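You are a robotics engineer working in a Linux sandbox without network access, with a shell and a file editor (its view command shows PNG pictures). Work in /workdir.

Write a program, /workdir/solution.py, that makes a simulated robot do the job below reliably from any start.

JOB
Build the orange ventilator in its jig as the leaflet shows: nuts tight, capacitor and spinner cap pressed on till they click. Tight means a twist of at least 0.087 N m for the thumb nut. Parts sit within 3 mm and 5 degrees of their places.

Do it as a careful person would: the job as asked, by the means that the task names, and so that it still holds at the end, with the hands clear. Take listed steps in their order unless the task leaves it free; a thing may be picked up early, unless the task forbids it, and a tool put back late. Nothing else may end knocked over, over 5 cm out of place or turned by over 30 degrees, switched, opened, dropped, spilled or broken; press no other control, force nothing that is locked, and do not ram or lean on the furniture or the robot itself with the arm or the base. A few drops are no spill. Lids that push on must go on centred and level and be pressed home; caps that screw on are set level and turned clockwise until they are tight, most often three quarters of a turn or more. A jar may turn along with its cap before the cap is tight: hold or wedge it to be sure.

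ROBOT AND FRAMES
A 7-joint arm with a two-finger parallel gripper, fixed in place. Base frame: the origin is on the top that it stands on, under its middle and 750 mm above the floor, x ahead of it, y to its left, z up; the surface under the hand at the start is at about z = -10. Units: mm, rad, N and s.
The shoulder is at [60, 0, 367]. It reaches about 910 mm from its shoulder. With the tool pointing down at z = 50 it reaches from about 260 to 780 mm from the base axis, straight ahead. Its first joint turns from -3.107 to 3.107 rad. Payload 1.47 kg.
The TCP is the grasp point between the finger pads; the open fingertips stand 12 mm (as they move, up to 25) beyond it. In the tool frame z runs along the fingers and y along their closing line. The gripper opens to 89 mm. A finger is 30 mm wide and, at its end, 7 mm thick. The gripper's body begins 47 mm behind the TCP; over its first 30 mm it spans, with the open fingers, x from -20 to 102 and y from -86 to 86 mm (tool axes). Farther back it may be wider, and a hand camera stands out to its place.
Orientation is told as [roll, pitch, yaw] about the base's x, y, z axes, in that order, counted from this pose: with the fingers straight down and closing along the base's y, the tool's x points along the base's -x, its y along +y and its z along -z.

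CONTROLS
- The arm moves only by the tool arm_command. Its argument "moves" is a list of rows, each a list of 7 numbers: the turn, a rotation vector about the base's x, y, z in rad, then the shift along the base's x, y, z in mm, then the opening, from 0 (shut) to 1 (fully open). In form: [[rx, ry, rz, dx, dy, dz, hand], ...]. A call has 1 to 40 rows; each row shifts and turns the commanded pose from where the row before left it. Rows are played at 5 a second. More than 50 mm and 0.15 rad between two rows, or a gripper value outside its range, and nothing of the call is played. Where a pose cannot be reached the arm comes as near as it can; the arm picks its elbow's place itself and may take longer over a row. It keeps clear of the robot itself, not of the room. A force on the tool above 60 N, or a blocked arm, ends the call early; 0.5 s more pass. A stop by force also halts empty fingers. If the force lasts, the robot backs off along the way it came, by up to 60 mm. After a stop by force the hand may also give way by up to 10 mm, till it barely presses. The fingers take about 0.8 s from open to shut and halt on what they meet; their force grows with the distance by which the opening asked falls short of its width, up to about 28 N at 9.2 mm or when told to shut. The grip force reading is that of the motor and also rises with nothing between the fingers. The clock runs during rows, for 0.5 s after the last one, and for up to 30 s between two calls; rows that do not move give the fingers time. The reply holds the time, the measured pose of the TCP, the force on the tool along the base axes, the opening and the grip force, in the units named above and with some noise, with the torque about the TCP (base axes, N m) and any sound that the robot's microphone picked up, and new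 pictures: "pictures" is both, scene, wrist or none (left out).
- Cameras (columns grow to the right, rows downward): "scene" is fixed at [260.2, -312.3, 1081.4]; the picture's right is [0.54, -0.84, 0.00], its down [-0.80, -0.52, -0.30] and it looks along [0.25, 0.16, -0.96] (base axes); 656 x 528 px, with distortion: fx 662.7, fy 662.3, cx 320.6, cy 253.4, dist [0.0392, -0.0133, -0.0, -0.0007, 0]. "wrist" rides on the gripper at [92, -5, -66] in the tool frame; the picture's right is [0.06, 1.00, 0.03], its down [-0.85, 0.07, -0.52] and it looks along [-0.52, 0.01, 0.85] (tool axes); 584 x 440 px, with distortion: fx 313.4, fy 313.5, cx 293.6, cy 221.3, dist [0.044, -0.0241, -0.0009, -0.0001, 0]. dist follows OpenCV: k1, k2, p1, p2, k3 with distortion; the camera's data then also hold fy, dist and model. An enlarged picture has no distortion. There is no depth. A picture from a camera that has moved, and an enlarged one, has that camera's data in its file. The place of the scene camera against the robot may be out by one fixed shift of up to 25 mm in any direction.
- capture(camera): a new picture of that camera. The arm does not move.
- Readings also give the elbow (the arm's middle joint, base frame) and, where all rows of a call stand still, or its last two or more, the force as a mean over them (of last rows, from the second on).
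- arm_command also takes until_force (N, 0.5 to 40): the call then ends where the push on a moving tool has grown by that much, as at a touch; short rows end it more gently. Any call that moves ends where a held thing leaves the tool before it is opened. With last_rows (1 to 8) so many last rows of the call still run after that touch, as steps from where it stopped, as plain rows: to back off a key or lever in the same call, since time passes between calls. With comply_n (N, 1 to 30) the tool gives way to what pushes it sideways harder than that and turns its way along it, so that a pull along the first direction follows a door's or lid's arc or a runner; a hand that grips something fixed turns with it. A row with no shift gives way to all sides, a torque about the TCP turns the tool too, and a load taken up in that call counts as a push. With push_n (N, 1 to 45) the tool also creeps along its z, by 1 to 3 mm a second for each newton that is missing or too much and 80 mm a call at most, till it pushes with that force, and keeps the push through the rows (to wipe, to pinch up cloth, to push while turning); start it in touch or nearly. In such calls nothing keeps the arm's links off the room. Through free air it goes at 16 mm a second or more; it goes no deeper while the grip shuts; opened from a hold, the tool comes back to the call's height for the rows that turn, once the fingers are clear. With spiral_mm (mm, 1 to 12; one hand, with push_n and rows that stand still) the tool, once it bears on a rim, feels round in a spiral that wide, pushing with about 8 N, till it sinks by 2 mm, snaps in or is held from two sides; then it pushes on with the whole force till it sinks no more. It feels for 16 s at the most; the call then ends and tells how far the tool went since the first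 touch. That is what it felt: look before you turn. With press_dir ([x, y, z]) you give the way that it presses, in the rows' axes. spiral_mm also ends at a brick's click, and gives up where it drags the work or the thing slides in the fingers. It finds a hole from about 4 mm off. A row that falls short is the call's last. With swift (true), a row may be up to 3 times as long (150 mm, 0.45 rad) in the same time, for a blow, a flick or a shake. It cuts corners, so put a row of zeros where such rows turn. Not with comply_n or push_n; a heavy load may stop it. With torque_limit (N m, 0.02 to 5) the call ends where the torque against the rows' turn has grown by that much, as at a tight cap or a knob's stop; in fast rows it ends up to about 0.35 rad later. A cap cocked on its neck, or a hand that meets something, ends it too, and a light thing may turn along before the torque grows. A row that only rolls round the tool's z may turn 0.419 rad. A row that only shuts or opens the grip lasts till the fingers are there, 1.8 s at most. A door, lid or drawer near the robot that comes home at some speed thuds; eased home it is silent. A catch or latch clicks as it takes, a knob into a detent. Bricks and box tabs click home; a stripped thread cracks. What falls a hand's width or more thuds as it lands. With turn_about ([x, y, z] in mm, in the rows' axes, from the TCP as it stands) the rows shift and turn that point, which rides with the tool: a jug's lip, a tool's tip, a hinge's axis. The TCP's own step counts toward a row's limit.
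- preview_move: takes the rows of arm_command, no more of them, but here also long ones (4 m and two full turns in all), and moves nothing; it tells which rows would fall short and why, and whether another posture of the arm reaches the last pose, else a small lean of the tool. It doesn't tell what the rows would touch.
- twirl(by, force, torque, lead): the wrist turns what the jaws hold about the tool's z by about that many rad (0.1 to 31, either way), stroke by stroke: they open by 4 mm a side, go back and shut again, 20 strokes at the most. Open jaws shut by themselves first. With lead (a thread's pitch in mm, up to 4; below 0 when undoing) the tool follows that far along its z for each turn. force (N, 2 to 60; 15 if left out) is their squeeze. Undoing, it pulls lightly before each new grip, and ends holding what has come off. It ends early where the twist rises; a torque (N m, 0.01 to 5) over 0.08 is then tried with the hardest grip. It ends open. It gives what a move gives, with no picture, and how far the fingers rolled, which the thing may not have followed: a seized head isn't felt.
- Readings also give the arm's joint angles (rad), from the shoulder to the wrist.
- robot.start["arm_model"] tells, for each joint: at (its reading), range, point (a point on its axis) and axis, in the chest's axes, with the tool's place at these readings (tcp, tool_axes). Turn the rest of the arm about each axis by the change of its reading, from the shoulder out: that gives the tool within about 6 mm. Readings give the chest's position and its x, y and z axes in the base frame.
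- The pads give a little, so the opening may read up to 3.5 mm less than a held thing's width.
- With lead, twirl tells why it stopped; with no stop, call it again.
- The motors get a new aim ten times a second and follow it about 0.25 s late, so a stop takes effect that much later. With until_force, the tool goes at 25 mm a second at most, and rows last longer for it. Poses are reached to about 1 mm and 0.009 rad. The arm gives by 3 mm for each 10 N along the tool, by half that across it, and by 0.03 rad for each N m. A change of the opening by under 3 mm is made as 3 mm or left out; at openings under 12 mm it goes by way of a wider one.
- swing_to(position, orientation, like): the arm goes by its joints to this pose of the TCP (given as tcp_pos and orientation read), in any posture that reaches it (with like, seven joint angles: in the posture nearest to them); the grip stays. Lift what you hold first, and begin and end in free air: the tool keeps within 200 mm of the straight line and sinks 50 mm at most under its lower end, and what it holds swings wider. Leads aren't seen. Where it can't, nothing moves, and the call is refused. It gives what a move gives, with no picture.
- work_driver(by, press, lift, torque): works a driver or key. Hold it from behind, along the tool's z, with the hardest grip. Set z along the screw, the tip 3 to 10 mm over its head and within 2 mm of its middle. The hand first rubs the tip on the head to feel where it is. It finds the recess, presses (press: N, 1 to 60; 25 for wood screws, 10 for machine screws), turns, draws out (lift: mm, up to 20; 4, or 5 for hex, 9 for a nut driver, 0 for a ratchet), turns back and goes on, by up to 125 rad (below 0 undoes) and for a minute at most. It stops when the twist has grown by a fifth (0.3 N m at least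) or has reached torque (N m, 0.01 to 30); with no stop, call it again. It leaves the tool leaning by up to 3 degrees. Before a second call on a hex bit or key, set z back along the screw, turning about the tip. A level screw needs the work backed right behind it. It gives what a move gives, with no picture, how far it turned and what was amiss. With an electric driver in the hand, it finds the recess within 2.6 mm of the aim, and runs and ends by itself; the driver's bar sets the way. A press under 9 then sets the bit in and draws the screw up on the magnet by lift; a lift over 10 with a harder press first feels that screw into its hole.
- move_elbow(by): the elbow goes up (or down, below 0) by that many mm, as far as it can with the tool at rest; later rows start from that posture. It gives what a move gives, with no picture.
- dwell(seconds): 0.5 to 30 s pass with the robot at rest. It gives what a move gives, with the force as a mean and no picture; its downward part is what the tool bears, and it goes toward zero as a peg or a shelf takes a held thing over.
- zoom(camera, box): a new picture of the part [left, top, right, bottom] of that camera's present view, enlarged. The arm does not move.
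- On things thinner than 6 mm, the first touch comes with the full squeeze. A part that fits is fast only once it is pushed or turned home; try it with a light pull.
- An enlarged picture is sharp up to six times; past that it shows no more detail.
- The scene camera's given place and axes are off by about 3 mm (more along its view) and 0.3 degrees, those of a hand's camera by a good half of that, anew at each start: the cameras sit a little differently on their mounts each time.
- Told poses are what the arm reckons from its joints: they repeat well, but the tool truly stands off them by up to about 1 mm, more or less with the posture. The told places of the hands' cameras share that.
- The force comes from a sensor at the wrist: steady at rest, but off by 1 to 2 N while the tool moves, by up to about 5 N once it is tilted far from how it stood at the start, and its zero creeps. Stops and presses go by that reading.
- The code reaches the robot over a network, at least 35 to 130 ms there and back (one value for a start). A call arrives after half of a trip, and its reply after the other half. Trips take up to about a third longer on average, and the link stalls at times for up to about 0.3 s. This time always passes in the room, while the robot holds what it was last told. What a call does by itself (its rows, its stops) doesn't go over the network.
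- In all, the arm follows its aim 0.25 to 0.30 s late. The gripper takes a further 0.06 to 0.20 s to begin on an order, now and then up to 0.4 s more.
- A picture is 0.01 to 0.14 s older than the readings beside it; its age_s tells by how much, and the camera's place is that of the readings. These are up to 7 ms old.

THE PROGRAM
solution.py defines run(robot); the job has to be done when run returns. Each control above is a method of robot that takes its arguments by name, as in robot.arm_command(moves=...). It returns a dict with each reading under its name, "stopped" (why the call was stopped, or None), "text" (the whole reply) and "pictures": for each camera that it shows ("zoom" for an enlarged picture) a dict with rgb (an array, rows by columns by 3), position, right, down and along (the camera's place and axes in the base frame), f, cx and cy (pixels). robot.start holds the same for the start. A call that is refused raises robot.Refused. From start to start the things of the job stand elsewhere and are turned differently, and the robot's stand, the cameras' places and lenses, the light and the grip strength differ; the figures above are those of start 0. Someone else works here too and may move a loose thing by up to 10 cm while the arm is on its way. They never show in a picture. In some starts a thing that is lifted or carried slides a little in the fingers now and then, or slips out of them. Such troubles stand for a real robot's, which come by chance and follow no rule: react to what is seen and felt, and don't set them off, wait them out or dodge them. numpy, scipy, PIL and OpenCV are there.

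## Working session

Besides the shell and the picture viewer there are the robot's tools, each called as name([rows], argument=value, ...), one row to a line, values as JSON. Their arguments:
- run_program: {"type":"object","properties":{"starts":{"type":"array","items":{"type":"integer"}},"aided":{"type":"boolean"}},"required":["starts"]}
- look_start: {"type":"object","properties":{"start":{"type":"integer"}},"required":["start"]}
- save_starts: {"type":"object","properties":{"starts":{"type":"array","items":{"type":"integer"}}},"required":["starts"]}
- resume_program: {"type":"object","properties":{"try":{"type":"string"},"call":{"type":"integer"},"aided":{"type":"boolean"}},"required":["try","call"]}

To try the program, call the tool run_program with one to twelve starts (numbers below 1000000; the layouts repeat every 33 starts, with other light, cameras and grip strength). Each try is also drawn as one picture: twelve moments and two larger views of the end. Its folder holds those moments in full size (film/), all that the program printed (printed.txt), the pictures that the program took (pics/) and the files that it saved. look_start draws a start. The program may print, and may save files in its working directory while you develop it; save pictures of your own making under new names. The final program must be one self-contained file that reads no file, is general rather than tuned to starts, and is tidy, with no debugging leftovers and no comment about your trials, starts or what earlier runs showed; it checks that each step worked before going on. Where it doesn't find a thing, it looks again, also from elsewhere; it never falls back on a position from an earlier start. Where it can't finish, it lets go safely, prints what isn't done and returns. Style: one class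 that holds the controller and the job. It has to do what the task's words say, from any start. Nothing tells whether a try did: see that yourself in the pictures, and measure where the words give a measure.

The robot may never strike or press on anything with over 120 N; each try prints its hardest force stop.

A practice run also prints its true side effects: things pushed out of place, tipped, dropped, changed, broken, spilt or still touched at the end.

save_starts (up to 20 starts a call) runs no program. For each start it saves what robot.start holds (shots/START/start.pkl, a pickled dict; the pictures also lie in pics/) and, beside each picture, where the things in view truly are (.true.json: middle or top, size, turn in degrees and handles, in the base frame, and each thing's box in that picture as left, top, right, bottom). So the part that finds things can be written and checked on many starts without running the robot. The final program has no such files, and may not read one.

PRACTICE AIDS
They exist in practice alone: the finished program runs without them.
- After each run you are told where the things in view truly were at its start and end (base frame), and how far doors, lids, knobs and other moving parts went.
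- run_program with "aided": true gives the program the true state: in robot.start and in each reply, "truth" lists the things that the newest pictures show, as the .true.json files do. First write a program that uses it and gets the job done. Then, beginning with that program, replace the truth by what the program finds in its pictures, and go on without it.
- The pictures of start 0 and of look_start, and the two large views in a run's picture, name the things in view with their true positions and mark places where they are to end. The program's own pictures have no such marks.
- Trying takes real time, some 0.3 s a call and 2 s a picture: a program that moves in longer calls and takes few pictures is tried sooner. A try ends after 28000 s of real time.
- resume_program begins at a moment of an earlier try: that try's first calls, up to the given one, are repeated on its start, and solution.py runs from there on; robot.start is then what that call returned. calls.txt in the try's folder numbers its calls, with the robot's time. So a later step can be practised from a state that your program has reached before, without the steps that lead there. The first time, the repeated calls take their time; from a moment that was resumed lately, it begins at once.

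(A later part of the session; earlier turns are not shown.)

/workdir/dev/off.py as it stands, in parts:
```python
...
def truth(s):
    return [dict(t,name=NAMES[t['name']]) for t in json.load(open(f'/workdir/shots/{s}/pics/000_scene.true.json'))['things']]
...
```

```bash
cd /workdir && cat src/g_handle.py src/h_job.py
```

```text
    # ------------------------------------------------------------ taking parts

    def grasp_pose(self, thing, way):
        """The tool's pose for this grip on the part."""
        pose, floor = thing.pose, thing.points[:, 2].min()
        side, low = bearing(pose.axes[:, 1]) + way.offset, 1 if way.lean >= 0 else -1
        axes = tool_axes(side, way.lean)
        corner = point(placed(pose, way.spot), floor + way.tips * self.scale) + low * way.past * heading(side)
        return corner - 15 * low * axes[:, 0] - tip_reach(way.width * self.scale) * axes[:, 2], axes

    def best_grip(self, thing):
        """The grip on this part that is within reach, leaves most room and needs least handling, and its cost."""
        best, least = None, np.inf
        ways = grips(thing.name, thing.pose)
        for width in {way.width for way in ways}:
            alike = [way for way in ways if way.width == width]
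            extra = np.array([way.cost + 0.5 * sum(np.exp(-abs(wrap(way.offset - bad.offset)) - abs(way.lean - bad.lean))
                                                   for bad in thing.failed) for way in alike])
            index, cost = self.roomiest([self.grasp_pose(thing, way) for way in alike],
                                        min(FULL_GAP, width * self.scale + 12), width * self.scale, extra, thing)
            if cost < least:
                best, least = alike[index], cost
        return best, least

    def view_of(self, outline, pose, margin):
        return self.close_up(placed(pose, outline((self.wrist_view().eye - pose.place) @ pose.axes / pose.scale)[:, :3]), margin)

    def measure(self, thing):
        """Finds a part's pose anew from close by; tells whether it lies as it was thought to."""
        part, was = KINDS[thing.name], thing.pose
        view = self.view_of(part.outline, was, 14)
        pose = refit(view, part.outline, was, neighbours(thing.name, was), freedom(across=3, yaw=0.1, scale=0.02), search=10)
        if pose.match < part.enough - 0.19:
            self.things = [other for other in self.things if other is not thing]
            self.not_there.append((thing.name, was.place))
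            raise Trouble(f"the {thing.name} is not where it was")
        if not thing.sure:
            pose, thing.sure = read_label(view, pose)
        pose.match = max(pose.match, was.match)
        thing.pose, thing.points, thing.missed = pose, placed(pose, part.points), False
        return apart(pose.place, was.place) < 6 and angle_between(pose.axes, was.axes) < 0.18

    def grip(self, opening):
        self.opening = opening
        self.play(self.still(1))

    def lower(self, place, force, step=5.0, aside=0.0):
        """Goes down to the place slowly, from straight over it or from `aside` of that; tells whether it met something."""
        rows = self.rows_to(point(place + aside, self.tcp[2] - 1), self.aim_axes) + self.rows_to(place, self.aim_axes, step)
        return self.play(rows, until_force=force)

    def take(self, thing):
        """Picks a part up off the table; gives the grip that it is held by."""
        part = KINDS[thing.name]
        for _ in range(3):
            way = self.best_grip(thing)[0]
            if way is None:
                raise Trouble(f"the {thing.name} is out of reach")
            place, axes = self.grasp_pose(thing, way)
            width, aside = way.width * self.scale, way.aside * heading(side_of(axes))
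            rise = (np.ptp(thing.points[:, 2]) - way.tips + 8) * UP + aside
            self.opening = min(FULL_GAP, width + 40)
            thing.failed.append(way)
            self.travel(place + rise + 30 * UP, axes)
            if self.measure(thing):
                break
            thing.failed.pop()
        else:
            raise Trouble(f"the {thing.name} was not made out")
        place, axes = self.grasp_pose(thing, way)
        self.opening = min(FULL_GAP, width + 12)
        met = self.play(self.rows_to(place + rise, axes, 10.0) + self.still(1), until_force=4.0)
        if met or self.lower(place, 3.0, aside=aside) and self.tcp[2] > place[2] + 2.5:
            raise Trouble(f"the fingers met something over the {thing.name}")
        self.grip(0.0)
        if not width - 4.5 < self.gap < width + 2:
            raise Trouble(f"the fingers did not close on the {thing.name}")
        pose = refit(self.view_of(part.outline, thing.pose, 6), part.outline, thing.pose, neighbours(thing.name, thing.pose),
                     freedom(across=1, yaw=0.03, scale=0.01))
        self.things = [other for other in self.things if other is not thing]
        self.held = SimpleNamespace(name=thing.name, gap=self.gap, up=self.axes[2],
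                                    pitch=0.0 if way.pitch is None else pitch_of(pose.axes))
        self.hold(pose)
        self.move(self.aim + 15 * UP + aside, step=8.0, rest=0)
        return way

    # ------------------------------------------------------------ a part in the hand

    def hold(self, pose):
        """Notes the held part's pose in the tool's frame."""
        self.held.place, self.held.axes = (pose.place - self.tcp) @ self.axes, self.axes.T @ pose.axes
        self.held.scale = pose.scale

    def held_pose(self):
        held = self.held
        return SimpleNamespace(place=self.tcp + self.axes @ held.place, axes=self.axes @ held.axes, scale=held.scale, match=0.0)

    def tool_for(self, pose):
        """The tool's pose that gives the held part this pose."""
        axes = pose.axes @ self.held.axes.T
        return pose.place - axes @ self.held.place, axes

    def check_load(self):
        """Looks how the part has slid or swung in the fingers; tells whether it is still turned as it was."""
        name, pose = self.held.name, self.held_pose()
        pinch = self.tcp + (tip_reach(self.gap) - 4) * self.axes[:, 2]
        view = self.view_of(KINDS[name].outline, pose, 10)
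        seen = slipped(view, name, pose, pinch, self.axes, self.axes @ self.held.up)
        if seen.match > 0.3:
            self.hold(seen)
        return angle_between(self.held_pose().axes, pose.axes) < 0.1

    def bring(self, pose):
        """Takes the held part to this pose, anew where it turns out to have swung in the fingers."""
        for _ in range(3):
            self.travel(*self.tool_for(pose))
            if self.check_load():
                break

    def let_go(self, rise=25.0):
        gap, self.held = self.held.gap, None
        self.grip(min(FULL_GAP, gap + 8))
        self.move(self.aim + rise * UP, step=10.0, rest=0)

    def set_down(self, pitch):
        """Puts the held part on a free spot of the table, tipped by this much, where it is easy to take again."""
        name, best, least = self.held.name, None, np.inf
        yaw = bearing(self.held_pose().axes[:, 1]) - QUARTER
        for spot in self.free_spots(KINDS[name].radius)[:3]:
            poses = [resting(name, spot, self.held.scale, yaw + turned, pitch) for turned in SIDES[::2]]
            extra = 0.02 * np.abs(wrap(SIDES[::2]))
            if name in ("rotor", "capacitor") or abs(pitch) > 0.5:
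                extra += [min(self.best_grip(make_thing(name, pose))[1], 9) for pose in poses]
            index, cost = self.roomiest([self.tool_for(pose) for pose in poses], self.gap + 8, self.gap, extra)
            if cost < least - 0.1:
                best, least = poses[index], cost
        if best is None:
            raise Trouble(f"there is no room to put the {name} down", final=True)
        self.bring(shifted(best, np.r_[18 * UP, 0, 0, 0, 0]))
        place, axes = self.tool_for(best)
        self.move(place + 12 * UP, axes)
        self.lower(place - 5 * UP, 2.5, step=2.5)
        best.match, self.last_met[name] = 1.5, best.place
        self.things.append(make_thing(name, best, sure=name != "capacitor"))
        self.let_go()

    def likeliest(self, name):
        """The part of this kind to go for: one that was just handled, else the most clearly seen."""
        if not self.named(name):
            self.search(name)
        return max(self.named(name), key=lambda thing: thing.pose.match - 0.3 * thing.missed - 0.2 * len(thing.failed))

    def spot(self, name):
        """Looks anew at the table round a part of this kind, and gives the one to go for."""
        self.last_met[name] = self.likeliest(name).pose.place
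        self.scan(self.last_met[name], 360, sought=name)
        return self.likeliest(name)

    def fetch(self, name):
        """Takes a part of this kind in a grip that it can be put in with, after standing it up or moving it if need be."""
        self.spot(name)
        for _ in range(6):
            way = self.take(self.likeliest(name))
            if way.pitch is None:
                return
            self.set_down(way.pitch)
        raise Trouble(f"the {name} could not be taken as it has to be")

    # ------------------------------------------------------------ putting parts in

    def foot_height(self):
        return (self.held_pose().place[2] - self.table) / self.scale

    def seated(self, step, height, yaw=0.0):
        """The pose of a part at this height over its seat, turned so against the jig."""
        return make_pose(placed(self.jig, point(step.place, height)), bearing(self.jig.axes[:, 0]) + yaw, self.scale)

    def sight_seat(self, step):
        """Puts the jig's pose right by what shows of the seat from here; the shell has some play in the jig."""
        mark = shifted(self.jig, np.r_[step.lift * self.scale * UP, 0, 0, 0, 0])
        play = freedom(across=1.5, yaw=0.015 if step.mark is studs_outline else 0.0)
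        seen = fit([self.view_of(step.mark, mark, 6)], step.mark, mark, play, (7, 5, 3, 2), search=3)
        if seen.match > 0.33:
            self.jig.place, self.jig.axes = self.jig.place + seen.place - mark.place, seen.axes

    def put(self, step):
        """Lowers the held part into its seat, trying round about where it lands on a rim; gives its turn against the jig."""
        yaws = step.yaws or SIDES + bearing(self.held_pose().axes[:, 1]) - QUARTER - side_of(self.axes)
        end = step.home + step.drop
        deep_enough = step.entry - 7 if step.snug else end + 2.3
        index = self.roomiest([self.tool_for(self.seated(step, end, yaw)) for yaw in yaws], self.gap + 8, self.gap)[0]
        if index is None:
            raise Trouble(f"the {step.name} cannot be put in with this grip")
        yaw = yaws[index]
        self.bring(self.seated(step, step.entry + 18, yaw))
        self.sight_seat(step)
        self.move(*self.tool_for(self.seated(step, step.entry + 4, yaw)), step=10, rest=2)
        for k, (aside, turned) in enumerate(PROBES):
            place, axes = self.tool_for(self.seated(step, end - (0 if step.drop else 5), yaw + turned))
            if k:
                self.move(self.aim + 4 * UP, axes, rest=0)
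            self.lower(place + aside, step.force, step=2.5)
            if step.snug and end + 2.3 < self.foot_height() < step.entry - 3.5:
                self.lower(point(self.tcp, place[2]), 20.0, step=2.5)
            if k == 1 and self.foot_height() > deep_enough:
                self.check_load()
            if self.foot_height() < deep_enough:
                if KINDS[step.name].radius < 50 or self.check_load() and self.foot_height() < deep_enough + 1.5:
                    return yaw
                break
        self.move(self.aim + (step.entry + 18 - self.foot_height()) * self.scale * UP, step=8)
        raise Trouble(f"the {step.name} does not go into its seat")

    # ------------------------------------------------------------ nuts and snap fits

    def twirl(self, sign, **options):
        """Turns the nut between the fingers on (1) or off (-1); gives how far they rolled and the twist that stopped them."""
        text = self.note(self.robot.twirl(by=31 * sign, force=15, lead=0.7 * sign, **options))["text"]
        self.opening = self.gap
        if self.gap < 5:
            self.last_met["nut"] = point(self.tcp, self.table)
            raise Trouble("a nut fell off its stud")
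        slipping = re.search(r"at about ([\d.]+) N m", text)
        return self.reply["fingers rolled"], float(slipping[1]) if slipping else NUT_TORQUE * ("rose to the torque" in text)

    def tighten(self):
        """Runs the nut in the fingers down its stud till it is tight; takes it off again if it binds too soon."""
        middle, nut, total = self.held_pose().place, self.held, 0.0
        self.held = None
        if apart(middle, self.tcp) > 1.0:
            self.grip(nut.gap + 8)
            self.move(point(middle, self.tcp[2]))
        for _ in range(5):
            rolled, twist = self.twirl(1, torque=NUT_TORQUE)
            total += rolled
            if twist > 1.4 * NUT_TIGHT:
                break
        if total > 20 and twist >= NUT_TIGHT:
            self.move(self.aim + 25 * UP, step=10.0, rest=0)
            return
        for _ in range(4):
            self.twirl(-1)
            if self.gap < nut.gap + 3:
                self.opening, self.held = 0.0, nut
                raise Trouble("a nut does not run down its stud")
        raise Trouble("a nut sticks on its stud", final=True)

    def push(self, slant):
        """Presses harder and harder till it clicks or something gives way; `slant` is the level force for each newton down."""
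        start, aim, rest = self.tcp, self.tcp, self.force
        bending = 0.55 * heading(bearing(start[:2] - SHOULDER))
        for _ in range(20):
            force = self.force - rest
            if self.clicked or force[2] > PRESS_FORCE or apart(self.tcp, start) > 2.5 or start[2] - self.tcp[2] > 6:
                break
            shift = 2 * (1.5 * slant - bending - UP) + 0.4 * point(force + force[2] * slant, 0)
            aim = self.tcp if self.move(self.aim + shift, rest=2) else aim + shift
        self.aim = aim
        self.play(self.rows_to(start, self.aim_axes, 8.0) + self.rows_to(start + 10 * UP, self.aim_axes) + self.still(1))

    def press(self, step):
        """Presses a part home with the shut fingertips.

        The pocket overhangs the shell, which stands loose in the jig and would tip: there the push slants toward the axis.
        """
        outward = self.jig.axes @ point(step.place, 0) / POCKET_OUT
        top = self.seated(step, step.home + KINDS[step.name].height).place + tip_reach(0) * UP + 2 * outward
        self.move(point(self.tcp, top[2] + 10))
        self.grip(0.0)
        for slant in (0.36, 0.46, 0.28, 0.55, 0.4):
            if not self.clicked:
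                self.move(top + 10 * UP, tool_axes(side_of(self.aim_axes)), rest=2)
                self.lower(top - 6 * UP, 2.0, step=2.0)
                self.push(-slant * outward)
        if not self.clicked:
            raise Trouble(f"the {step.name} does not click", final=True)

    def push_down(self, step):
        """Pushes a part down to the shaft's shoulder, with a fingertip on either side of the shaft."""
        top = self.seated(step, step.home + KINDS[step.name].height).place + tip_reach(14) * UP
        poses = [(top, tool_axes(side_of(self.axes) + turned)) for turned in SIDES]
        axes = poses[self.roomiest(poses, 14, 14, 0.05 * np.abs(wrap(SIDES)))[0] or 0][1]
        self.move(point(self.tcp, max(self.tcp[2], top[2] + 45)), rest=0)
        self.opening = 14.0
        self.travel(top + 40 * UP, axes)
        self.lower(top - 8 * UP, 8.0, step=2.5)
        if self.tcp[2] > top[2] + 1:
            self.lower(top - 15 * UP, 40.0, step=1.5)
        if self.tcp[2] > top[2] + 3:
            raise Trouble(f"the {step.name} does not go down to its seat", final=True)
        self.move(self.aim + 25 * UP, step=10.0, rest=0)

    # ------------------------------------------------------------ the job

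    def make_room(self):
        """Moves the cap if it lies where the impeller's blades would bar the way to it."""
        if apart(self.likeliest("cap").pose.place, self.jig.place) < KINDS["impeller"].radius * self.scale + 70:
            self.set_down(self.take(self.spot("cap")).pitch or 0.0)

    def do(self, step):
        part = KINDS[step.name]
        if step.name == "impeller":
            self.make_room()
        self.fetch(step.name)
        self.clicked = False
        yaw = self.put(step)
        if step.name == "nut":
            self.tighten()
        else:
            self.let_go()
            if step.travel:
                self.press(step)
            if step.snug:
                self.push_down(step)
        self.loose[step.name] -= 1
        shape = column(part.radius, -step.home, part.height) if step.name == "impeller" else part.points
        self.built.append(placed(self.seated(step, step.home - step.travel, yaw), shape))

    def recover(self):
        """Frees the hand after a step went wrong."""
        self.move(self.aim + 30 * UP, step=10)
        self.raise_elbow()
        if self.held:
            self.set_down(self.held.pitch)

    def attempt(self, action, *arguments, tries=8):
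        for count in range(1, tries + 1):
            try:
                if count > 1:
                    self.recover()
                return action(*arguments)
            except Trouble as trouble:
                if trouble.final or count == tries:
                    raise
                print(f"Trying again: {trouble}.")

    def withdraw(self):
        """Leaves the hand empty and well clear of the work."""
        self.recover()
        self.move(point(self.tcp, max(self.tcp[2], self.table + BLIND_HEIGHT)))
        self.grip(FULL_GAP)

    def build(self):
        left = list(STEPS)
        try:
            for action in (self.find_jig, self.survey, self.feel_table):
                self.attempt(action)
            while left:
                self.attempt(self.do, left[0])
                left.pop(0)
            print("The ventilator is built.")
        except (Trouble, self.robot.Refused) as trouble:
            print(f"Stopped: {trouble}. Not done: {', '.join(step.name for step in left)}.")
        try:
            self.attempt(self.withdraw, tries=2)
        except (Trouble, self.robot.Refused) as trouble:
            print(f"The hand is not clear: {trouble}.")


def run(robot):
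    Assembler(robot).build()
```

```bash
cd /workdir && cat dev/harness.py dev/t1.py dev/off.py dev/ed.py dev/build.sh dev/sum.sh dev/lg.sh dev/mont.py; ls; ls runs 2>/dev/null | tail -12
```

```text
# ================= dev harness
import pickle, traceback, os, re, sys
np.set_printoptions(precision=2, suppress=True, linewidth=200)
LOG = open('log.txt', 'w')
def log(*a):
    print(*a, file=LOG, flush=True)
CUR = []
TRUTH = {}
NAMES = {'bronze bush': 'bush', 'wound stator': 'stator', 'motor rotor': 'rotor', 'nylon spacer': 'spacer', 'front shell': 'front shell', 'black grommet': 'grommet', 'fan impeller': 'impeller', 'thumb nut': 'nut', 'run capacitor': 'capacitor', 'spinner cap': 'cap'}
_note = Assembler.note
def note(self, reply):
    CUR[:] = [self]; return _note(self, reply)
Assembler.note = note
def err(r):
    if not CUR: return ''
    a = CUR[0]; ax = Rotation.from_euler('xyz', r['orientation']).as_matrix() @ TOOL_DOWN
    return f" e{(r['tcp_pos'] - a.aim).round(1).tolist()} r{(turn_vector(ax @ a.aim_axes.T) * 1e3).round().astype(int).tolist()}".replace(', ', ',')
class Counting:
    def __init__(s, robot, n=0, chest=None):
        s._r, s.n, s.start, s.Refused = robot, n, robot.start, robot.Refused
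    def __getattr__(s, name):
        f = getattr(s._r, name)
        def call(**k):
            s.n += 1
            try:
                r = f(**k)
            except s._r.Refused as e:
                log(f'#{s.n} {name} REFUSED', str(e)[:200]); raise
            if name in ('zoom', 'capture'): TRUTH['last'] = r.get('truth')
            elif name == 'preview_move': log(f'#{s.n} preview', r['text'][-130:])
            else:
                extra = [l for l in r['text'].split('\n') if not re.match(r'(time|tcp_pos|orientation|wrist_force|ft_torque|finger_gap|grip_force|joint angles|elbow|chest|joints allow|mean force|truth)', l)]
                o = {a: b for a, b in k.items() if a not in ('moves', 'position', 'orientation', 'like', 'press_dir')}
                log(f"#{s.n} t{r['time']:.0f} {name[:5]}{len(k.get('moves', []))} {o or ''} p{r['tcp_pos']}{err(r)} F{r['wrist_force']} gap{r['finger_gap']} gf{r['grip_force']} q3={r['joint angles'][2]:.1f}", ' | '.join(extra)[:400])
            return r
        return call
_fit = fit
FITS = [0]
def snap(rgb, w=420):
    FITS[0] += 1
    cv2.imwrite(f'f{FITS[0]:03d}.jpg', cv2.resize(rgb, (w, rgb.shape[0] * w // rgb.shape[1]), interpolation=cv2.INTER_AREA)[..., ::-1]); return FITS[0]
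_refit, _slipped = refit, slipped
def refit(view, outline, pose, *a, **k):
    return shown(_refit(view, outline, pose, *a, **k), [view], outline, pose)
def slipped(view, name, pose, *a, **k):
    return shown(_slipped(view, name, pose, *a, **k), [view], KINDS[name].outline, pose)
def fit(views, outline, pose, *a, **k):
    return shown(_fit(views, outline, pose, *a, **k), views, outline, pose)
def shown(r, views, outline, pose):
    who = sys._getframe(2).f_code.co_name
    if who in ('recognise', 'scan_jig', '<listcomp>', 'refit', 'slipped'): return r
    im = views[0].rgb.copy()
    for u, v in drawn(views[0], outline, r)[1]:
        cv2.circle(im, (int(u * 16), int(v * 16)), 20, (255, 0, 255), -1, cv2.LINE_AA, 4)
    n = snap(im); t = ''
    name = [k for k, v in KINDS.items() if v.outline is outline]
    try:
        c = placed(r, KINDS[name[0]].height / 2 * UP); L = TRUTH['last']; L = L['things'] if isinstance(L, dict) else L
        x = min([x for x in L if NAMES.get(x['name']) == name[0]], key=lambda x: np.linalg.norm(x['centre'] - c))
        t = f"true-est {(x['centre'] - c).round(1)} tilt {x['tilt']} foot {x['foot_top_z'][0]}"
    except Exception: pass
    log(f'  f{n} {who} {name[0] if name else ""} m{r.match:.2f} at {r.place} moved {r.place - pose.place} turn {np.degrees(turn_vector(r.axes @ pose.axes.T)).round(1)} s{r.scale:.3f} {t}')
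    return r
def traced(name, after=None, before=None):
    f = getattr(Assembler, name)
    def g(self, *a, **k):
        if before: log(before(self, *a, **k))
        r = f(self, *a, **k)
        if after: log(after(self, r, *a, **k))
        return r
    setattr(Assembler, name, g)
def things_text(a):
    return ' '.join(f"{t.name}({t.points.mean(0)[0]:.0f},{t.points.mean(0)[1]:.0f}{',p%.0f' % np.degrees(pitch_of(t.pose.axes)) if t.name and abs(pitch_of(t.pose.axes)) > .3 else ''})" for t in a.things)
traced('identify', lambda a, r, m, size, t: f"  id size {size:.0f} at {m[:2]} -> {r.name} {r.pose.match if r.name else 0:.2f}")
traced('survey', lambda a, r: '  things ' + things_text(a))
traced('take', lambda a, w, t: f"  took {t.name} off {np.degrees(wrap(w.offset)):.0f} lean {w.lean:.2f} tips {w.tips:.1f} pitch {w.pitch} gap {a.gap} held {a.held.place}")
traced('put', lambda a, r, s: f"  put {s.name} foot {a.foot_height():.1f} (home {s.home}) aside {(a.held_pose().place - a.seated(s, 0).place)[:2]}")
traced('feel_table', lambda a, r: f"  table {a.table:.2f} scale {a.scale:.3f} fix {a.mount_fix}")
traced('do', before=lambda a, s: f"== STEP {[k for k, x in enumerate(STEPS) if x is s][0]} {s.name}")
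_T = Trouble.__init__
def _Ti(self, text, final=False):
    log('  !! TROUBLE', text); _T(self, text, final)
Trouble.__init__ = _Ti
def lean_views(x):
    if isinstance(x, SimpleNamespace) and hasattr(x, 'tones'): x.tones = None; x.edges = {}
    elif isinstance(x, dict): [lean_views(v) for v in x.values()]
    elif isinstance(x, (list, tuple)): [lean_views(v) for v in x]
    return x
def save_state(a, tag):
    d = {k: v for k, v in vars(a).items() if k not in ('robot', 'reply', 'cells') and not callable(v)}
    d['clutter'] = np.float32(d['clutter']); d['cell0'] = None if a.cells is None else a.cells[0, 0, 2]
    import gzip; pickle.dump((a.robot.n, a.robot.start['chest position'], lean_views(d)), gzip.open(f'state_{tag}.pkl', 'wb'))
    log(f'== state {tag} at call {a.robot.n}')
def load_state(robot, path):
    import gzip; n, chest, d = pickle.load(gzip.open(path, 'rb'))
    a = Assembler.__new__(Assembler); vars(a).update(d)
    a.robot = Counting(robot, n); a.reply = robot.start; CUR[:] = [a]
    a.cells = a.jig.place + level_grid(6 * UP, MAP_HALF, MAP_STEP) @ a.jig.axes.T; a.cells[..., 2] = a.cell0
    return a
def guarded(f):
    def run(robot):
        try:
            f(robot)
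        except Exception:
            log(traceback.format_exc()); print(traceback.format_exc()[-500:])
    return run
def peek(a, z=60, side=2, half=75):
    a.opening = 89; a.look_at(a.jig.place + z * UP, 230, bearing(a.jig.place[:2] - SHOULDER) + side); v = a.close_up(a.jig.place + z * UP, half)
    log('  peek f%d' % snap(v.rgb, 600)); return v
def prepare(robot):
    a = Assembler(Counting(robot)); a.attempt(a.find_jig); a.attempt(a.survey); a.attempt(a.feel_table); save_state(a, 0); return a
def seen_seated(a, step):
    part = KINDS[step.name]
    if step.name in ('impeller', 'front shell'): return
    pose = a.seated(step, step.home - step.travel, 0)
    fit([a.view_of(part.outline, pose, 8)], part.outline, pose, freedom(across=0.5, up=3))
def steps(a, which):
    for k in which:
        a.attempt(a.do, STEPS[k]); seen_seated(a, STEPS[k]); save_state(a, k + 1)
traced('scan_jig', lambda a, r, n: '  scan_jig ' + str([(((t.pose.place - a.jig.place) @ a.jig.axes).round(), round(t.pose.match, 2), round(pitch_of(t.pose.axes))) for t in a.named(n)]))
traced('do', lambda a, r, s: save_state(a, [k for k, x in enumerate(STEPS) if x is s][0] + 1) or '')
traced('feel_table', lambda a, r: save_state(a, 0) or '')
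def ending(a):
    peek(a, 80, 2.2, 85); peek(a, 80, -1.2, 85); a.withdraw()
@guarded
def run(robot):
    a = Assembler(Counting(robot)); a.build(); ending(a)
import sys,pickle,glob,os,types,numpy as np
src=''.join(open(f).read() for f in sorted(glob.glob('/workdir/src/*.py')))
exec(src)
np.set_printoptions(precision=2, suppress=True, linewidth=160)
def fake(s):
    st=pickle.load(open(f'/workdir/shots/{s}/start.pkl','rb'))
    return Assembler(types.SimpleNamespace(start=st))
import json
from PIL import Image
from scipy.optimize import least_squares
def pic(run,n,fix=None):
    f=[g for g in glob.glob(f'/workdir/runs/{run}/pics/*.json') if int(os.path.basename(g).split('_')[0])==n and 'true' not in g][0]
    d=json.load(open(f)); d['rgb']=np.array(Image.open(f[:-5]+'.png').convert('RGB'))
    v=make_view(d); return v if fix is None else remount(v,fix)
def overlay(v,ol,p,w=None):
    im=v.rgb.copy()
    for u,t in drawn(v,ol,p)[1]: cv2.circle(im,(int(u*16),int(t*16)),16,(255,0,255),-1,cv2.LINE_AA,4)
    return im if w is None else cv2.resize(im,(w,im.shape[0]*w//im.shape[1]),interpolation=cv2.INTER_AREA)
def sheet(ims,cols,out='tmp/m1.png'):
    h=max(i.shape[0] for i in ims); w=max(i.shape[1] for i in ims)
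    W=np.zeros((h*((len(ims)+cols-1)//cols),w*min(cols,len(ims)),3),np.uint8)
    for k,i in enumerate(ims): W[k//cols*h:k//cols*h+i.shape[0],k%cols*w:k%cols*w+i.shape[1]]=i
    Image.fromarray(W).save('/workdir/'+out)
def dims(views,make,d0,poses,sig=1.5,reaches=(14,10,7,5,3,2,2),yaw=False):
    d0=np.array(d0,float); n=len(d0); x=np.zeros(n+3*len(views))
    def st(x,i): return make(*(d0+x[:n])),shifted(poses[i],np.r_[x[n+3*i:n+3*i+2],0,0,0,x[n+3*i+2]*.02*yaw,0])
    for reach in reaches:
        M=[]
        for i,v in enumerate(views):
            ol,p=st(x,i); eye=(v.eye-p.place)@p.axes/p.scale
            e=ol(eye); px=project(v,placed(p,e[:,:3])); al=project(v,placed(p,e[:,:3]+.05*e[:,3:]))-px; nr=unit(al[:,::-1]*[1,-1]+1e-12)
            off,ok=edge_offsets(v,px,nr,reach); ok&=in_frame(v,px,2); M.append((eye,px+off[:,None]*nr,nr,ok))
        def res(x):
            R=[x/sig*.3]
            for i,(v,(eye,seen,nr,ok)) in enumerate(zip(views,M)):
                ol,p=st(x,i); e=ol(eye)
                R.append(((project(v,placed(p,e[:,:3]))-seen)*nr).sum(1)[ok] if len(e)==len(seen) else np.full(ok.sum(),50.))
            return np.concatenate(R)
        x=least_squares(res,x,loss='cauchy',f_scale=max(.6,reach/5),diff_step=None,x_scale=1).x
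    print('dims',d0+x[:n],'shifts',x[n:].round(1),'inliers',(np.abs(res(x))<1.2).mean().round(2))
    return [overlay(v,*st(x,i),380) for i,v in enumerate(views)]
def joint(items,d0,pose,sig,mount=(2,2,2,.003,.003,.003),reaches=(12,9,7,5,3,2,2),zsig=0):
    d0=np.array(d0,float); n=len(d0); sg=np.r_[sig,2,2,zsig,.02,mount]; x=np.zeros(len(sg))
    def st(x):
        y=x*sg; return d0+y[:n],shifted(pose,np.r_[y[n:n+3],0,0,y[n+3],0]),y[n+4:]
    for reach in reaches:
        M=[]; d,p,fx=st(x)
        for v,make in items:
            tones(v); w=remount(v,fx); eye=(w.eye-p.place)@p.axes/p.scale
            e=make(d)(eye); px=project(w,placed(p,e[:,:3])); al=project(w,placed(p,e[:,:3]+.05*e[:,3:]))-px; nr=unit(al[:,::-1]*[1,-1]+1e-12)
            k=max(1,v.focal[0]/np.linalg.norm(v.eye-p.place-60*UP)/5)
            off,ok=edge_offsets(w,px,nr,reach*k); ok&=in_frame(w,px,2); M.append((eye,px+off[:,None]*nr,nr,ok,k))
        def res(x):
            d,p,fx=st(x)
            return np.concatenate([x]+[((project(remount(v,fx),placed(p,make(d)(eye)[:,:3]))-seen)*nr).sum(1)[ok]/k for (v,make),(eye,seen,nr,ok,k) in zip(items,M)])
        x=least_squares(res,x,loss='cauchy',f_scale=max(.6,reach/5)).x
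    d,p,fx=st(x); print('dims',d,'place',p.place,'fix',fx[:3],fx[3:]*1e3,'inl',(np.abs(res(x))<1.2).mean().round(2))
    return [overlay(remount(v,fx),make(d),p,380) for v,make in items]
NAMES = {'bronze bush': 'bush', 'wound stator': 'stator', 'motor rotor': 'rotor', 'nylon spacer': 'spacer', 'front shell': 'front shell', 'black grommet': 'grommet', 'fan impeller': 'impeller', 'thumb nut': 'nut', 'run capacitor': 'capacitor', 'spinner cap': 'cap'}
def truth(s):
    return [dict(t,name=NAMES[t['name']]) for t in json.load(open(f'/workdir/shots/{s}/pics/000_scene.true.json'))['things']]
def load(s,run='021'):
    return pickle.load(open(f'/workdir/runs/{run}_start{s}/data.pkl','rb'))
def patch(v,place,half,n=64):
    c=project(v,place); k=half*v.focal[0]/((place-v.eye)@v.axes[:,2])
    M=np.float32([[n/2/k,0,n/2-c[0]*n/2/k],[0,n/2/k,n/2-c[1]*n/2/k]])
    return cv2.warpAffine(cv2.GaussianBlur(v.rgb,(0,0),max(.3,k/n*.8)),M,(n,n))
def state(run,tag):
    import gzip
    n,chest,d=pickle.load(gzip.open(f'/workdir/runs/{run}/state_{tag}.pkl','rb'))
    a=Assembler.__new__(Assembler); vars(a).update(d); a.robot=types.SimpleNamespace(start={'chest position':chest})
    a.cells=a.jig.place+level_grid(6*UP,MAP_HALF,MAP_STEP)@a.jig.axes.T; a.cells[...,2]=a.cell0
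    return a
def mapimg(a,marks=(),k=0.7):
    g=level_grid([300,0,0],750,1/k)[::-1]; c=a.cell_of(g)
    inside=(np.abs((g-a.cells[len(a.cells)//2,len(a.cells)//2])@a.jig.axes)[...,:2]<MAP_HALF).all(-1)
    im=np.where(a.bare[c],200,np.where(a.seen[c],90,30))*inside; im=np.dstack([im]*3).astype(np.uint8)
    px=lambda p:(int((p[0]+450)*k),int((750-p[1])*k))
    for p in sorted(a.obstacles().tolist(),key=lambda p:p[2]):
        h=np.clip((p[2]-a.table)/280,0,1); cv2.circle(im,px(p),0,(int(255*h),int(160*(1-h)),int(255*(1-h))),-1)
    for p in marks: cv2.circle(im,px(p),5,(255,255,0),2)
    cv2.circle(im,px(SHOULDER),4,(0,255,0),-1)
    return im
def views_of(run,c,after=0,before=9999,count=6,half=40,n=260,kind=''):
    out=[]
    for f in glob.glob(f'/workdir/runs/{run}/pics/*{kind}.json'):
        k=int(os.path.basename(f).split('_')[0])
        if 'true' in f or not after<=k<=before: continue
        v=pic(run,k)
        if in_frame(v,project(v,np.array(c,float)),8): out.append((k,v))
    out.sort(key=lambda x:x[0]); ims=[]
    for k,v in out[:count]:
        im=patch(v,np.array(c,float),half,n); cv2.putText(im,str(k),(3,14),0,.5,(255,255,0),1); ims.append(im)
    return ims
def tool_of(a,run,k):
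    v=pic(run,k); ax=v.axes@a.lens_axes.T; return v.eye-ax@a.lens_place, ax
def sub(p, old, new):
    p='/workdir/src/'+p; s=open(p).read(); assert s.count(old)==1,(p,s.count(old),old[:60]); open(p,'w').write(s.replace(old,new))
def between(p, a, b, new):
    p='/workdir/src/'+p; s=open(p).read(); i=s.index(a); j=s.index(b,i+1) if b else len(s); open(p,'w').write(s[:i]+new+s[j:])
#!/bin/bash
cd /workdir; cat src/*.py "$@" > solution.py; python3 -m py_compile solution.py
#!/bin/bash
# one-paragraph summary of runs
for r in "$@"; do python3 - $r <<'P'
import sys,re
L=open(f'/workdir/runs/{sys.argv[1]}/log.txt').read().split('\n'); out=[]; n=0; t=0; hard=0; call=0
for l in L:
    m=re.match(r'#(\d+) t(\d+)',l)
    if m: call,t=m.groups()
    if m and 'until_force' in l and ': 8.0' not in l: n+=1
    m=re.search(r'hardest at (\d+)',l)
    if m and int(m[1])>hard: hard=int(m[1]); out.append(f'<HARD {hard} #{call}>')
    if 'heard' in l and 'thud' in l: out.append(f'<thud #{call}>')
    if l.startswith('== STEP'): out.append('|'+l.split()[2])
    if l.startswith('  took'):
        n=0; w=l.split(); 
        if w[w.index('pitch')+1]!='None': out.append('mv')
    if l.startswith('  put'): out.append(f"p{n}:{re.search(r'foot (\S+)',l)[1]}" if n>1 else '')
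    if 'TROUBLE' in l: out.append(f'<{l[13:]} #{call}>')
    if 'Traceback' in l or 'REFUSED' in l: out.append('<<'+l[:80])
print(sys.argv[1],f't{t}',' '.join(x for x in out if x))
P
done
#!/bin/bash
# compact log: lg.sh RUN WIDTH FROM TO
sed -e 's/stops so far: [0-9]*, the hardest at [0-9]* N[ |]*//' runs/$1/log.txt | grep -vE "^#[0-9]+ t[0-9]+ (arm_c[0-9]+|swing0) +(\{'until_force': 4.0\} )?p.* F\[-?[01]\.[0-9], -?[01]\.[0-9], -?[0-9]\.[0-9]\] gap[0-9.]+ gf[0-9.-]+ q3=[-0-9.]+ *$" | sed -n "/${3:-.}/,/${4:-NEVER}/p" | sed -e 's/the force on the tool changed by as much as was asked.*lies[^|]*/F/' -e "s/{'until_force': /{uf/" -e 's/  */ /g' -e 's/ turn \[ *-\?0\. -\?0\. -\?0\. *\]//' -e 's/ at \[[^]]*\]//' -e 's/, /,/g' -e 's/ r\[[^]]*\]//' -e 's/ gf[-0-9.]*//' -e 's/ s[01]\.[0-9]*//' -e 's/true-est/T/' -e 's/ tilt 0//' -e 's/ foot -\?[0-9.]*$//' -e 's/ moved//' -e 's/stopped in row/st/' -e 's/arm_c/c/' -e 's/ q3=-\?0\.[0-3]//' -e 's/^ //' | cut -c1-${2:-200}
import sys,glob
from PIL import Image, ImageDraw
def mont(fs,out,cols=3,w=None):
    ims=[Image.open(f).convert('RGB') for f in fs]
    if w: ims=[im.resize((w,int(im.height*w/im.width)),Image.LANCZOS) for im in ims]
    cw=max(i.width for i in ims); ch=max(i.height for i in ims)
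    W=Image.new('RGB',(cw*min(cols,len(ims)),ch*((len(ims)+cols-1)//cols)))
    for i,(im,f) in enumerate(zip(ims,fs)):
        ImageDraw.Draw(im).text((3,3),f.split('/')[-1][:-4],fill=(255,255,0))
        W.paste(im,((i%cols)*cw,(i//cols)*ch))
    W.save(out)
if __name__=='__main__':
    mont(sys.argv[3:],'tmp/m1.png',int(sys.argv[1]),int(sys.argv[2]) or None)
__pycache__
dev
pics
runs
shots
solution.py
src
start0
tmp
041_start11
041_start13
041_start14
042_start0
043_start11
044_start11
045_start10
045_start11
045_start15
045_start16
045_start17
045_start19
```

View /workdir/tmp/m1.png

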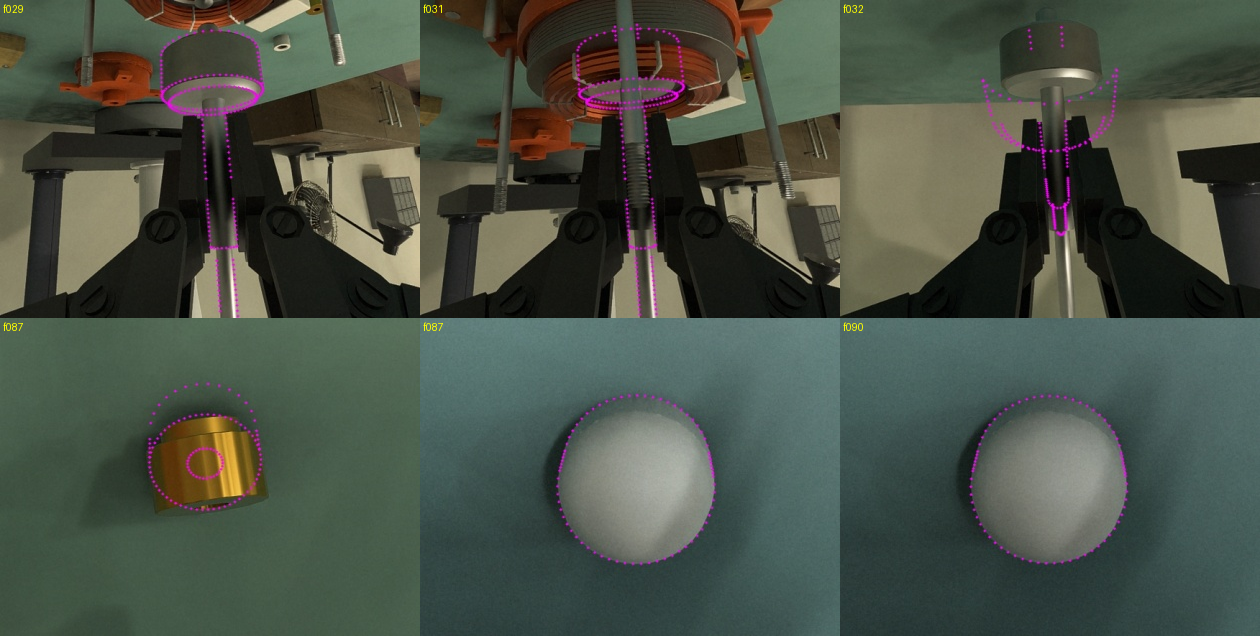

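```bash
cd /workdir && dev/sum.sh 045_start19 045_start17; dev/lg.sh 045_start19 170 "STEP 3" "STEP 4" | head -70
```

```text
045_start19 t1826 |0 mv mv |1 |2 |3 <thud #193> <the rotor slipped out of the fingers #193> |3 mv <the rotor does not go into its seat #273> <the rotor slipped out of the fingers #280> |3 |4 |5 |6 p2:49.8 |7 mv |8 |9 |10 mv |11 |12 p3:96.3 |13 |14 <the nut slipped out of the fingers #598> |14 <the nut is not where it was #648> |14 <the nut is not where it was #699> |14 <the nut is not where it was #812> |14 <no nut was found #945>
045_start17 t2600 |0 mv mv mv |1 |2 |3 |4 |5 |6 p2:50.2 |7 |8 |9 |10 |11 p2:98.3 |12 <the nut slipped out of the fingers #420> |12 |13 |14 mv p2:97.9 |15 |16 mv mv mv mv mv mv <the cap could not be taken as it has to be #702> |16 mv mv mv mv mv mv <the cap could not be taken as it has to be #796> |16 mv mv mv mv mv mv <the cap could not be taken as it has to be #889> |16 mv mv mv mv mv mv <the cap could not be taken as it has to be #982> |16 mv mv mv mv mv mv <the cap could not be taken as it has to be #1079> |16 mv mv mv mv mv mv <the cap could not be taken as it has to be #1172> |16 mv mv mv mv mv mv <the cap could not be taken as it has to be #1267> |16 mv mv mv mv mv mv <the cap could not be taken as it has to be #1362>
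== STEP 3 rotor
#180 t298 c2 {uf8.0} p[207.6,285.7,251.5] e[0.6,0.8,0.1] F[-0.2,0.0,0.0] gap88.7 
#185 t306 c3 {uf8.0} p[192.2,316.4,184.8] e[-0.4,-0.2,-0.4] F[0.0,0.1,-0.1] gap50.0 
f22 measure rotor m0.89 [-0.54 -0.51 0. ] T [-0.1 -0.1 0.9]
#188 t312 c16 {uf3.0} p[192.4,316.6,82.5] e[0.3,0.5,-0.6] F[0.1,0.0,-0.1] gap21.9 
f23 take rotor m0.66 [-0.03 -0.22 0. ] T [-0.1 0.1 0.7]
took rotor off -30 lean 0.00 tips 58.0 pitch None gap 9.5 held [-0.48 0.24 84.37]
#193 t317 c8 p[345.2,269.1,219.5] e[-142.2,44.7,0.0] F[0.2,-0.1,0.0] gap0.0 heard: thud | st 5: the held thing left the tool; the commanded pose is now the measured one
!! TROUBLE the rotor slipped out of the fingers
== STEP 3 rotor
#197 t324 c2 {uf8.0} p[351.7,234.9,291.9] e[0.4,0.1,0.5] F[0.0,-0.1,-0.1] gap88.7 
id size 29 -> None 0.00
id size 15 -> rotor 0.57
id size 5 -> None 0.00
id size 5 -> None 0.00
#204 t328 c2 {uf8.0} p[294.2,258.0,251.0] e[0.5,0.3,-0.4] F[-0.2,0.0,0.1] gap88.7 
#208 t337 c6 {uf8.0} p[309.5,289.2,102.8] e[-0.4,-0.1,-0.1] F[0.2,0.0,0.1] gap82.8 
f24 measure rotor m0.65 [-0.66 -0.84 0. ] turn [-0. -0. 0.1] T [-1.1 -0.9 0.6] tilt 90
#211 t342 c10 {uf3.0} p[308.9,288.6,29.5] e[-0.3,0.1,0.3] F[0.2,0.0,0.4] gap54.7 
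f25 take rotor m0.77 [0.04 0.08 0. ] turn [ 0. -0. 0.1] T [-1.3 -0. 0.6] tilt 90
took rotor off -90 lean 0.00 tips 7.0 pitch 1.5707963267948963 gap 42.3 held [-22.01 -0.11 10.18]
#217 t358 c13 {uf8.0} p[126.3,417.7,47.7] e[0.2,-0.1,0.2] F[0.0,-0.1,-2.4] gap42.3 
f26 check_load rotor m0.76 [-0.02 -0.04 0.24] turn [ 0. 0.2 -0. ] T [-0.7 -0.2 0.4] tilt 90
#220 t362 c8 {uf2.5} p[125.9,418.5,29.5] e[-0.2,0.6,5.2] F[0.0,0.1,-2.9] gap42.3 st 8: F
#227 t379 c9 {uf8.0} p[174.2,411.4,106.3] e[-0.7,-0.7,-0.5] F[-0.1,-1.2,-0.9] gap50.3 
f27 measure rotor m0.56 [-0.03 3.26 0. ] turn [-0. -0. -0.5] T [-0.1 -0.2 -0.3] tilt 90
#230 t384 c10 {uf3.0} p[174.9,415.5,35.7] e[0.4,0.6,0.7] F[-0.2,-1.3,-1.0] gap21.6 
f28 take rotor m0.62 [-0.31 -0.67 0. ] turn [0. 0. 0.7] T [ 0.1 -0.2 -0.3] tilt 90
took rotor off 90 lean -0.87 tips 8.8 pitch None gap 9.5 held [33.4 -1.03 65.18]
#237 t399 c7 {uf8.0} p[499.6,233.1,152.3] e[-0.0,-0.8,0.6] F[-0.2,-0.7,-3.6] gap9.5 
f29 check_load rotor m0.59 [-2.27 -2.13 0.14] turn [-2.1 2.6 -0. ] T [-0.1 -1.3 -0.4] tilt 2
f30 sight_seat m0.47 [ 0.08 -0.83 0. ] 
#241 t405 c21 {uf6.0} p[499.0,232.9,100.7] e[0.3,0.4,12.0] F[-0.2,-0.6,-3.3] gap9.5 st 19: F
#243 t408 c7 {uf6.0} p[499.2,232.8,100.6] e[0.5,0.3,11.9] F[-0.3,-0.5,-3.2] gap9.5 st 5: F
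f31 check_load rotor m0.61 [6.79 5.64 0.27] turn [ 4.8 -5.9 0. ] T [ 0.2 -1. -5.6]
#246 t411 c8 {uf6.0} p[499.0,231.7,98.7] e[-0.5,0.0,11.7] F[-0.5,0.4,-3.2] gap9.5 st 5: F
#248 t413 c7 {uf6.0} p[499.8,233.3,98.5] e[-0.2,-0.5,11.5] F[-0.3,-0.9,-3.1] gap9.5 st 5: F
#250 t416 c7 {uf6.0} p[498.0,233.6,98.6] e[0.2,0.7,11.6] F[-0.2,-0.6,-3.9] gap9.5 st 5: F
#252 t418 c7 {uf6.0} p[500.3,231.8,98.6] e[-0.4,-0.0,11.6] F[-0.4,-0.4,-3.4] gap9.5 st 5: F
#254 t421 c7 {uf6.0} p[499.7,233.0,98.8] e[0.8,-1.4,11.8] F[-0.4,-0.7,-3.1] gap9.5 st 5: F
#256 t424 c7 {uf6.0} p[498.7,232.6,99.0] e[0.5,0.9,12.0] F[-0.1,-0.5,-3.5] gap9.5 st 5: F
#258 t427 c7 {uf6.0} p[500.8,232.3,98.5] e[-0.4,-0.8,11.5] F[-0.8,-1.0,-3.3] gap9.5 st 5: F
#260 t429 c7 {uf6.0} p[498.2,233.6,98.6] e[0.8,-0.0,11.6] F[0.3,-1.2,-3.9] gap9.5 st 5: F
#262 t432 c7 {uf6.0} p[499.9,232.0,98.4] e[0.1,0.7,11.4] F[-0.3,-0.2,-3.7] gap9.5 st 5: F
#264 t434 c8 {uf6.0} p[500.4,234.4,98.7] e[0.1,-0.2,11.7] F[-0.2,-0.8,-3.0] gap9.5 st 5: F
#266 t436 c7 {uf6.0} p[497.8,232.3,98.8] e[0.6,0.6,11.8] F[0.2,0.2,-3.5] gap9.5 st 5: F
#268 t439 c7 {uf6.0} p[500.2,232.5,98.5] e[-1.2,-0.3,11.5] F[-0.6,-0.5,-3.7] gap9.5 st 5: F
#270 t441 c7 {uf6.0} p[498.6,235.1,98.6] e[0.5,0.6,11.6] F[-0.2,-0.9,-3.1] gap9.5 st 5: F
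#272 t444 c7 {uf6.0} p[498.5,231.0,98.8] e[-0.4,0.9,11.8] F[-1.1,1.1,-3.5] gap9.5 st 5: F
!! TROUBLE the rotor does not go into its seat
#278 t487 c13 {uf8.0} p[141.5,420.8,87.2] e[-0.8,0.8,0.6] F[-0.3,-1.1,-3.5] gap9.5 
f32 check_load rotor m0.39 [43.04 6.92 20.07] turn [ 8.2 -50.8 0.4] T [ 2.6 0.1 -3.1] tilt 1
#280 t489 c4 p[141.0,419.7,265.3] e[-0.5,-1.1,-1.8] F[-0.3,-0.9,-1.3] gap0.0 st 4: the held thing left the tool; the commanded pose is now the measured one
!! TROUBLE the rotor slipped out of the fingers
== STEP 3 rotor
#283 t497 c2 {uf8.0} p[146.3,385.0,291.4] e[-0.8,-0.4,0.0] F[-0.2,0.3,-0.1] gap88.7 
id size 31 -> None 0.00
id size 27 -> None 0.00
id size 26 -> None 0.00
id size 25 -> None 0.00
id size 22 -> rotor 0.80
id size 5 -> None 0.00
id size 5 -> None 0.00
#293 t503 c2 {uf8.0} p[133.3,382.8,251.0] e[-0.4,-0.1,-0.4] F[-0.3,-0.1,-0.3] gap88.7 
#297 t508 c2 {uf8.0} p[127.9,417.4,185.6] e[0.3,0.2,0.3] F[-0.1,0.1,-0.2] gap50.0 
f33 measure rotor m0.89 [-1.08 -0.29 0. ] T [ 0.5 -0.9 0.9]
#300 t514 c16 {uf3.0} p[126.6,417.0,83.1] e[0.1,0.1,0.0] F[0.0,0.3,-0.2] gap21.9 
f34 take rotor m0.72 [ 0.18 -0.28 0. ] T [ 0.3 -0.6 0.7]
took rotor off -15 lean 0.00 tips 58.0 pitch None gap 9.5 held [-0.34 0.05 85.06]
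#307 t527 c7 {uf8.0} p[485.8,222.8,164.9] e[-1.2,-0.7,-0.5] F[-0.1,0.0,-2.8] gap9.5 
```

```bash
cd /workdir && ls shots | sort -n | tr '\n' ' '; python3 - <<'P'
exec(open('dev/off.py').read())
from collections import Counter
C=Counter()
for s in os.listdir('shots'):
    for t in truth(s): C[t['name'],round(t['tilt']/5)*5]+=1
print(sorted(C.items()))
fs=sorted(glob.glob('runs/045_start19/pics/*.true.json'),key=lambda f:int(os.path.basename(f).split('_')[0]))
print(len(fs), os.listdir('runs/045_start19')[:5])
P
grep -n "nut" runs/045_start19/log.txt | tail -22 | cut -c1-220; grep -n "table" runs/045_start19/log.txt | head -2
```

```text
0 1 2 3 4 5 6 7 8 9 10 11 12 13 14 15 16 17 18 19 [(('bush', 0), 40), (('cap', 0), 1), (('capacitor', 90), 20), (('front shell', 0), 20), (('grommet', 0), 79), (('impeller', 0), 20), (('nut', 0), 80), (('rotor', 0), 17), (('rotor', 90), 2), (('rotor', 100), 1), (('spacer', 0), 20), (('stator', 0), 20)]
0 ['state_8.pkl', 'f019.jpg', 'f074.jpg', 'f003.jpg', 'f013.jpg']
633:  took nut off -60 lean 0.00 tips 3.5 pitch None gap 16.0 held [-0.11 -0.43 29.16]
637:  f83 check_load nut m0.48 at [451.36 266.21 123.69] moved [ 0.16 -0.22  0.55] turn [ 0. -0. -0.] s1.021 true-est [-0.4 -1.2  0.2] tilt 0 foot 124.0
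641:  put nut foot 96.7 (home 98.2) aside [-0.11 -0.07]
647:== STEP 14 nut
654:  f85 measure nut m0.75 at [457.25  75.06  -1.96] moved [-1.27  0.31  0.  ] turn [0. 0. 0.] s1.022 true-est [-0.3 -0.1  0.8] tilt 0 foot -2.0
658:  f86 take nut m0.62 at [456.79  75.6   -1.96] moved [-0.46  0.55  0.  ] turn [0. 0. 0.] s1.020 true-est [ 0.2 -0.6  0.8] tilt 0 foot -2.0
660:  took nut off -75 lean 0.00 tips 3.5 pitch None gap 16.0 held [-0.23  0.04 28.96]
662:  !! TROUBLE the nut slipped out of the fingers
664:== STEP 14 nut
700:  id size 9 at [450.44  74.19] -> nut 0.77
706:  f87 measure nut m0.37 at [452.78  74.03  -1.96] moved [5.94 2.18 0.  ] turn [0. 0. 0.] s0.987 true-est [-2.8 -1.   3. ] tilt 50 foot -6.0
707:  !! TROUBLE the nut is not where it was
709:== STEP 14 nut
745:  id size 8 at [452.43  73.98] -> nut 0.71
751:  f88 measure nut m0.41 at [452.8   73.86  -1.96] moved [5.64 1.8  0.  ] turn [0. 0. 0.] s0.983 true-est [-2.8 -0.9  3.1] tilt 50 foot -6.0
752:  !! TROUBLE the nut is not where it was
754:== STEP 14 nut
843:  id size 9 at [450.44  74.19] -> nut 0.62
849:  f89 measure nut m0.35 at [452.81  73.92  -1.96] moved [5.92 1.94 0.  ] turn [0. 0. 0.] s0.987 true-est [-2.8 -0.9  3. ] tilt 50 foot -6.0
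850:  !! TROUBLE the nut is not where it was
852:== STEP 14 nut
966:  !! TROUBLE no nut was found
56:  table -1.96 scale 1.028 fix [-1.21 -0.06  2.05 -0.    0.   -0.  ]
```

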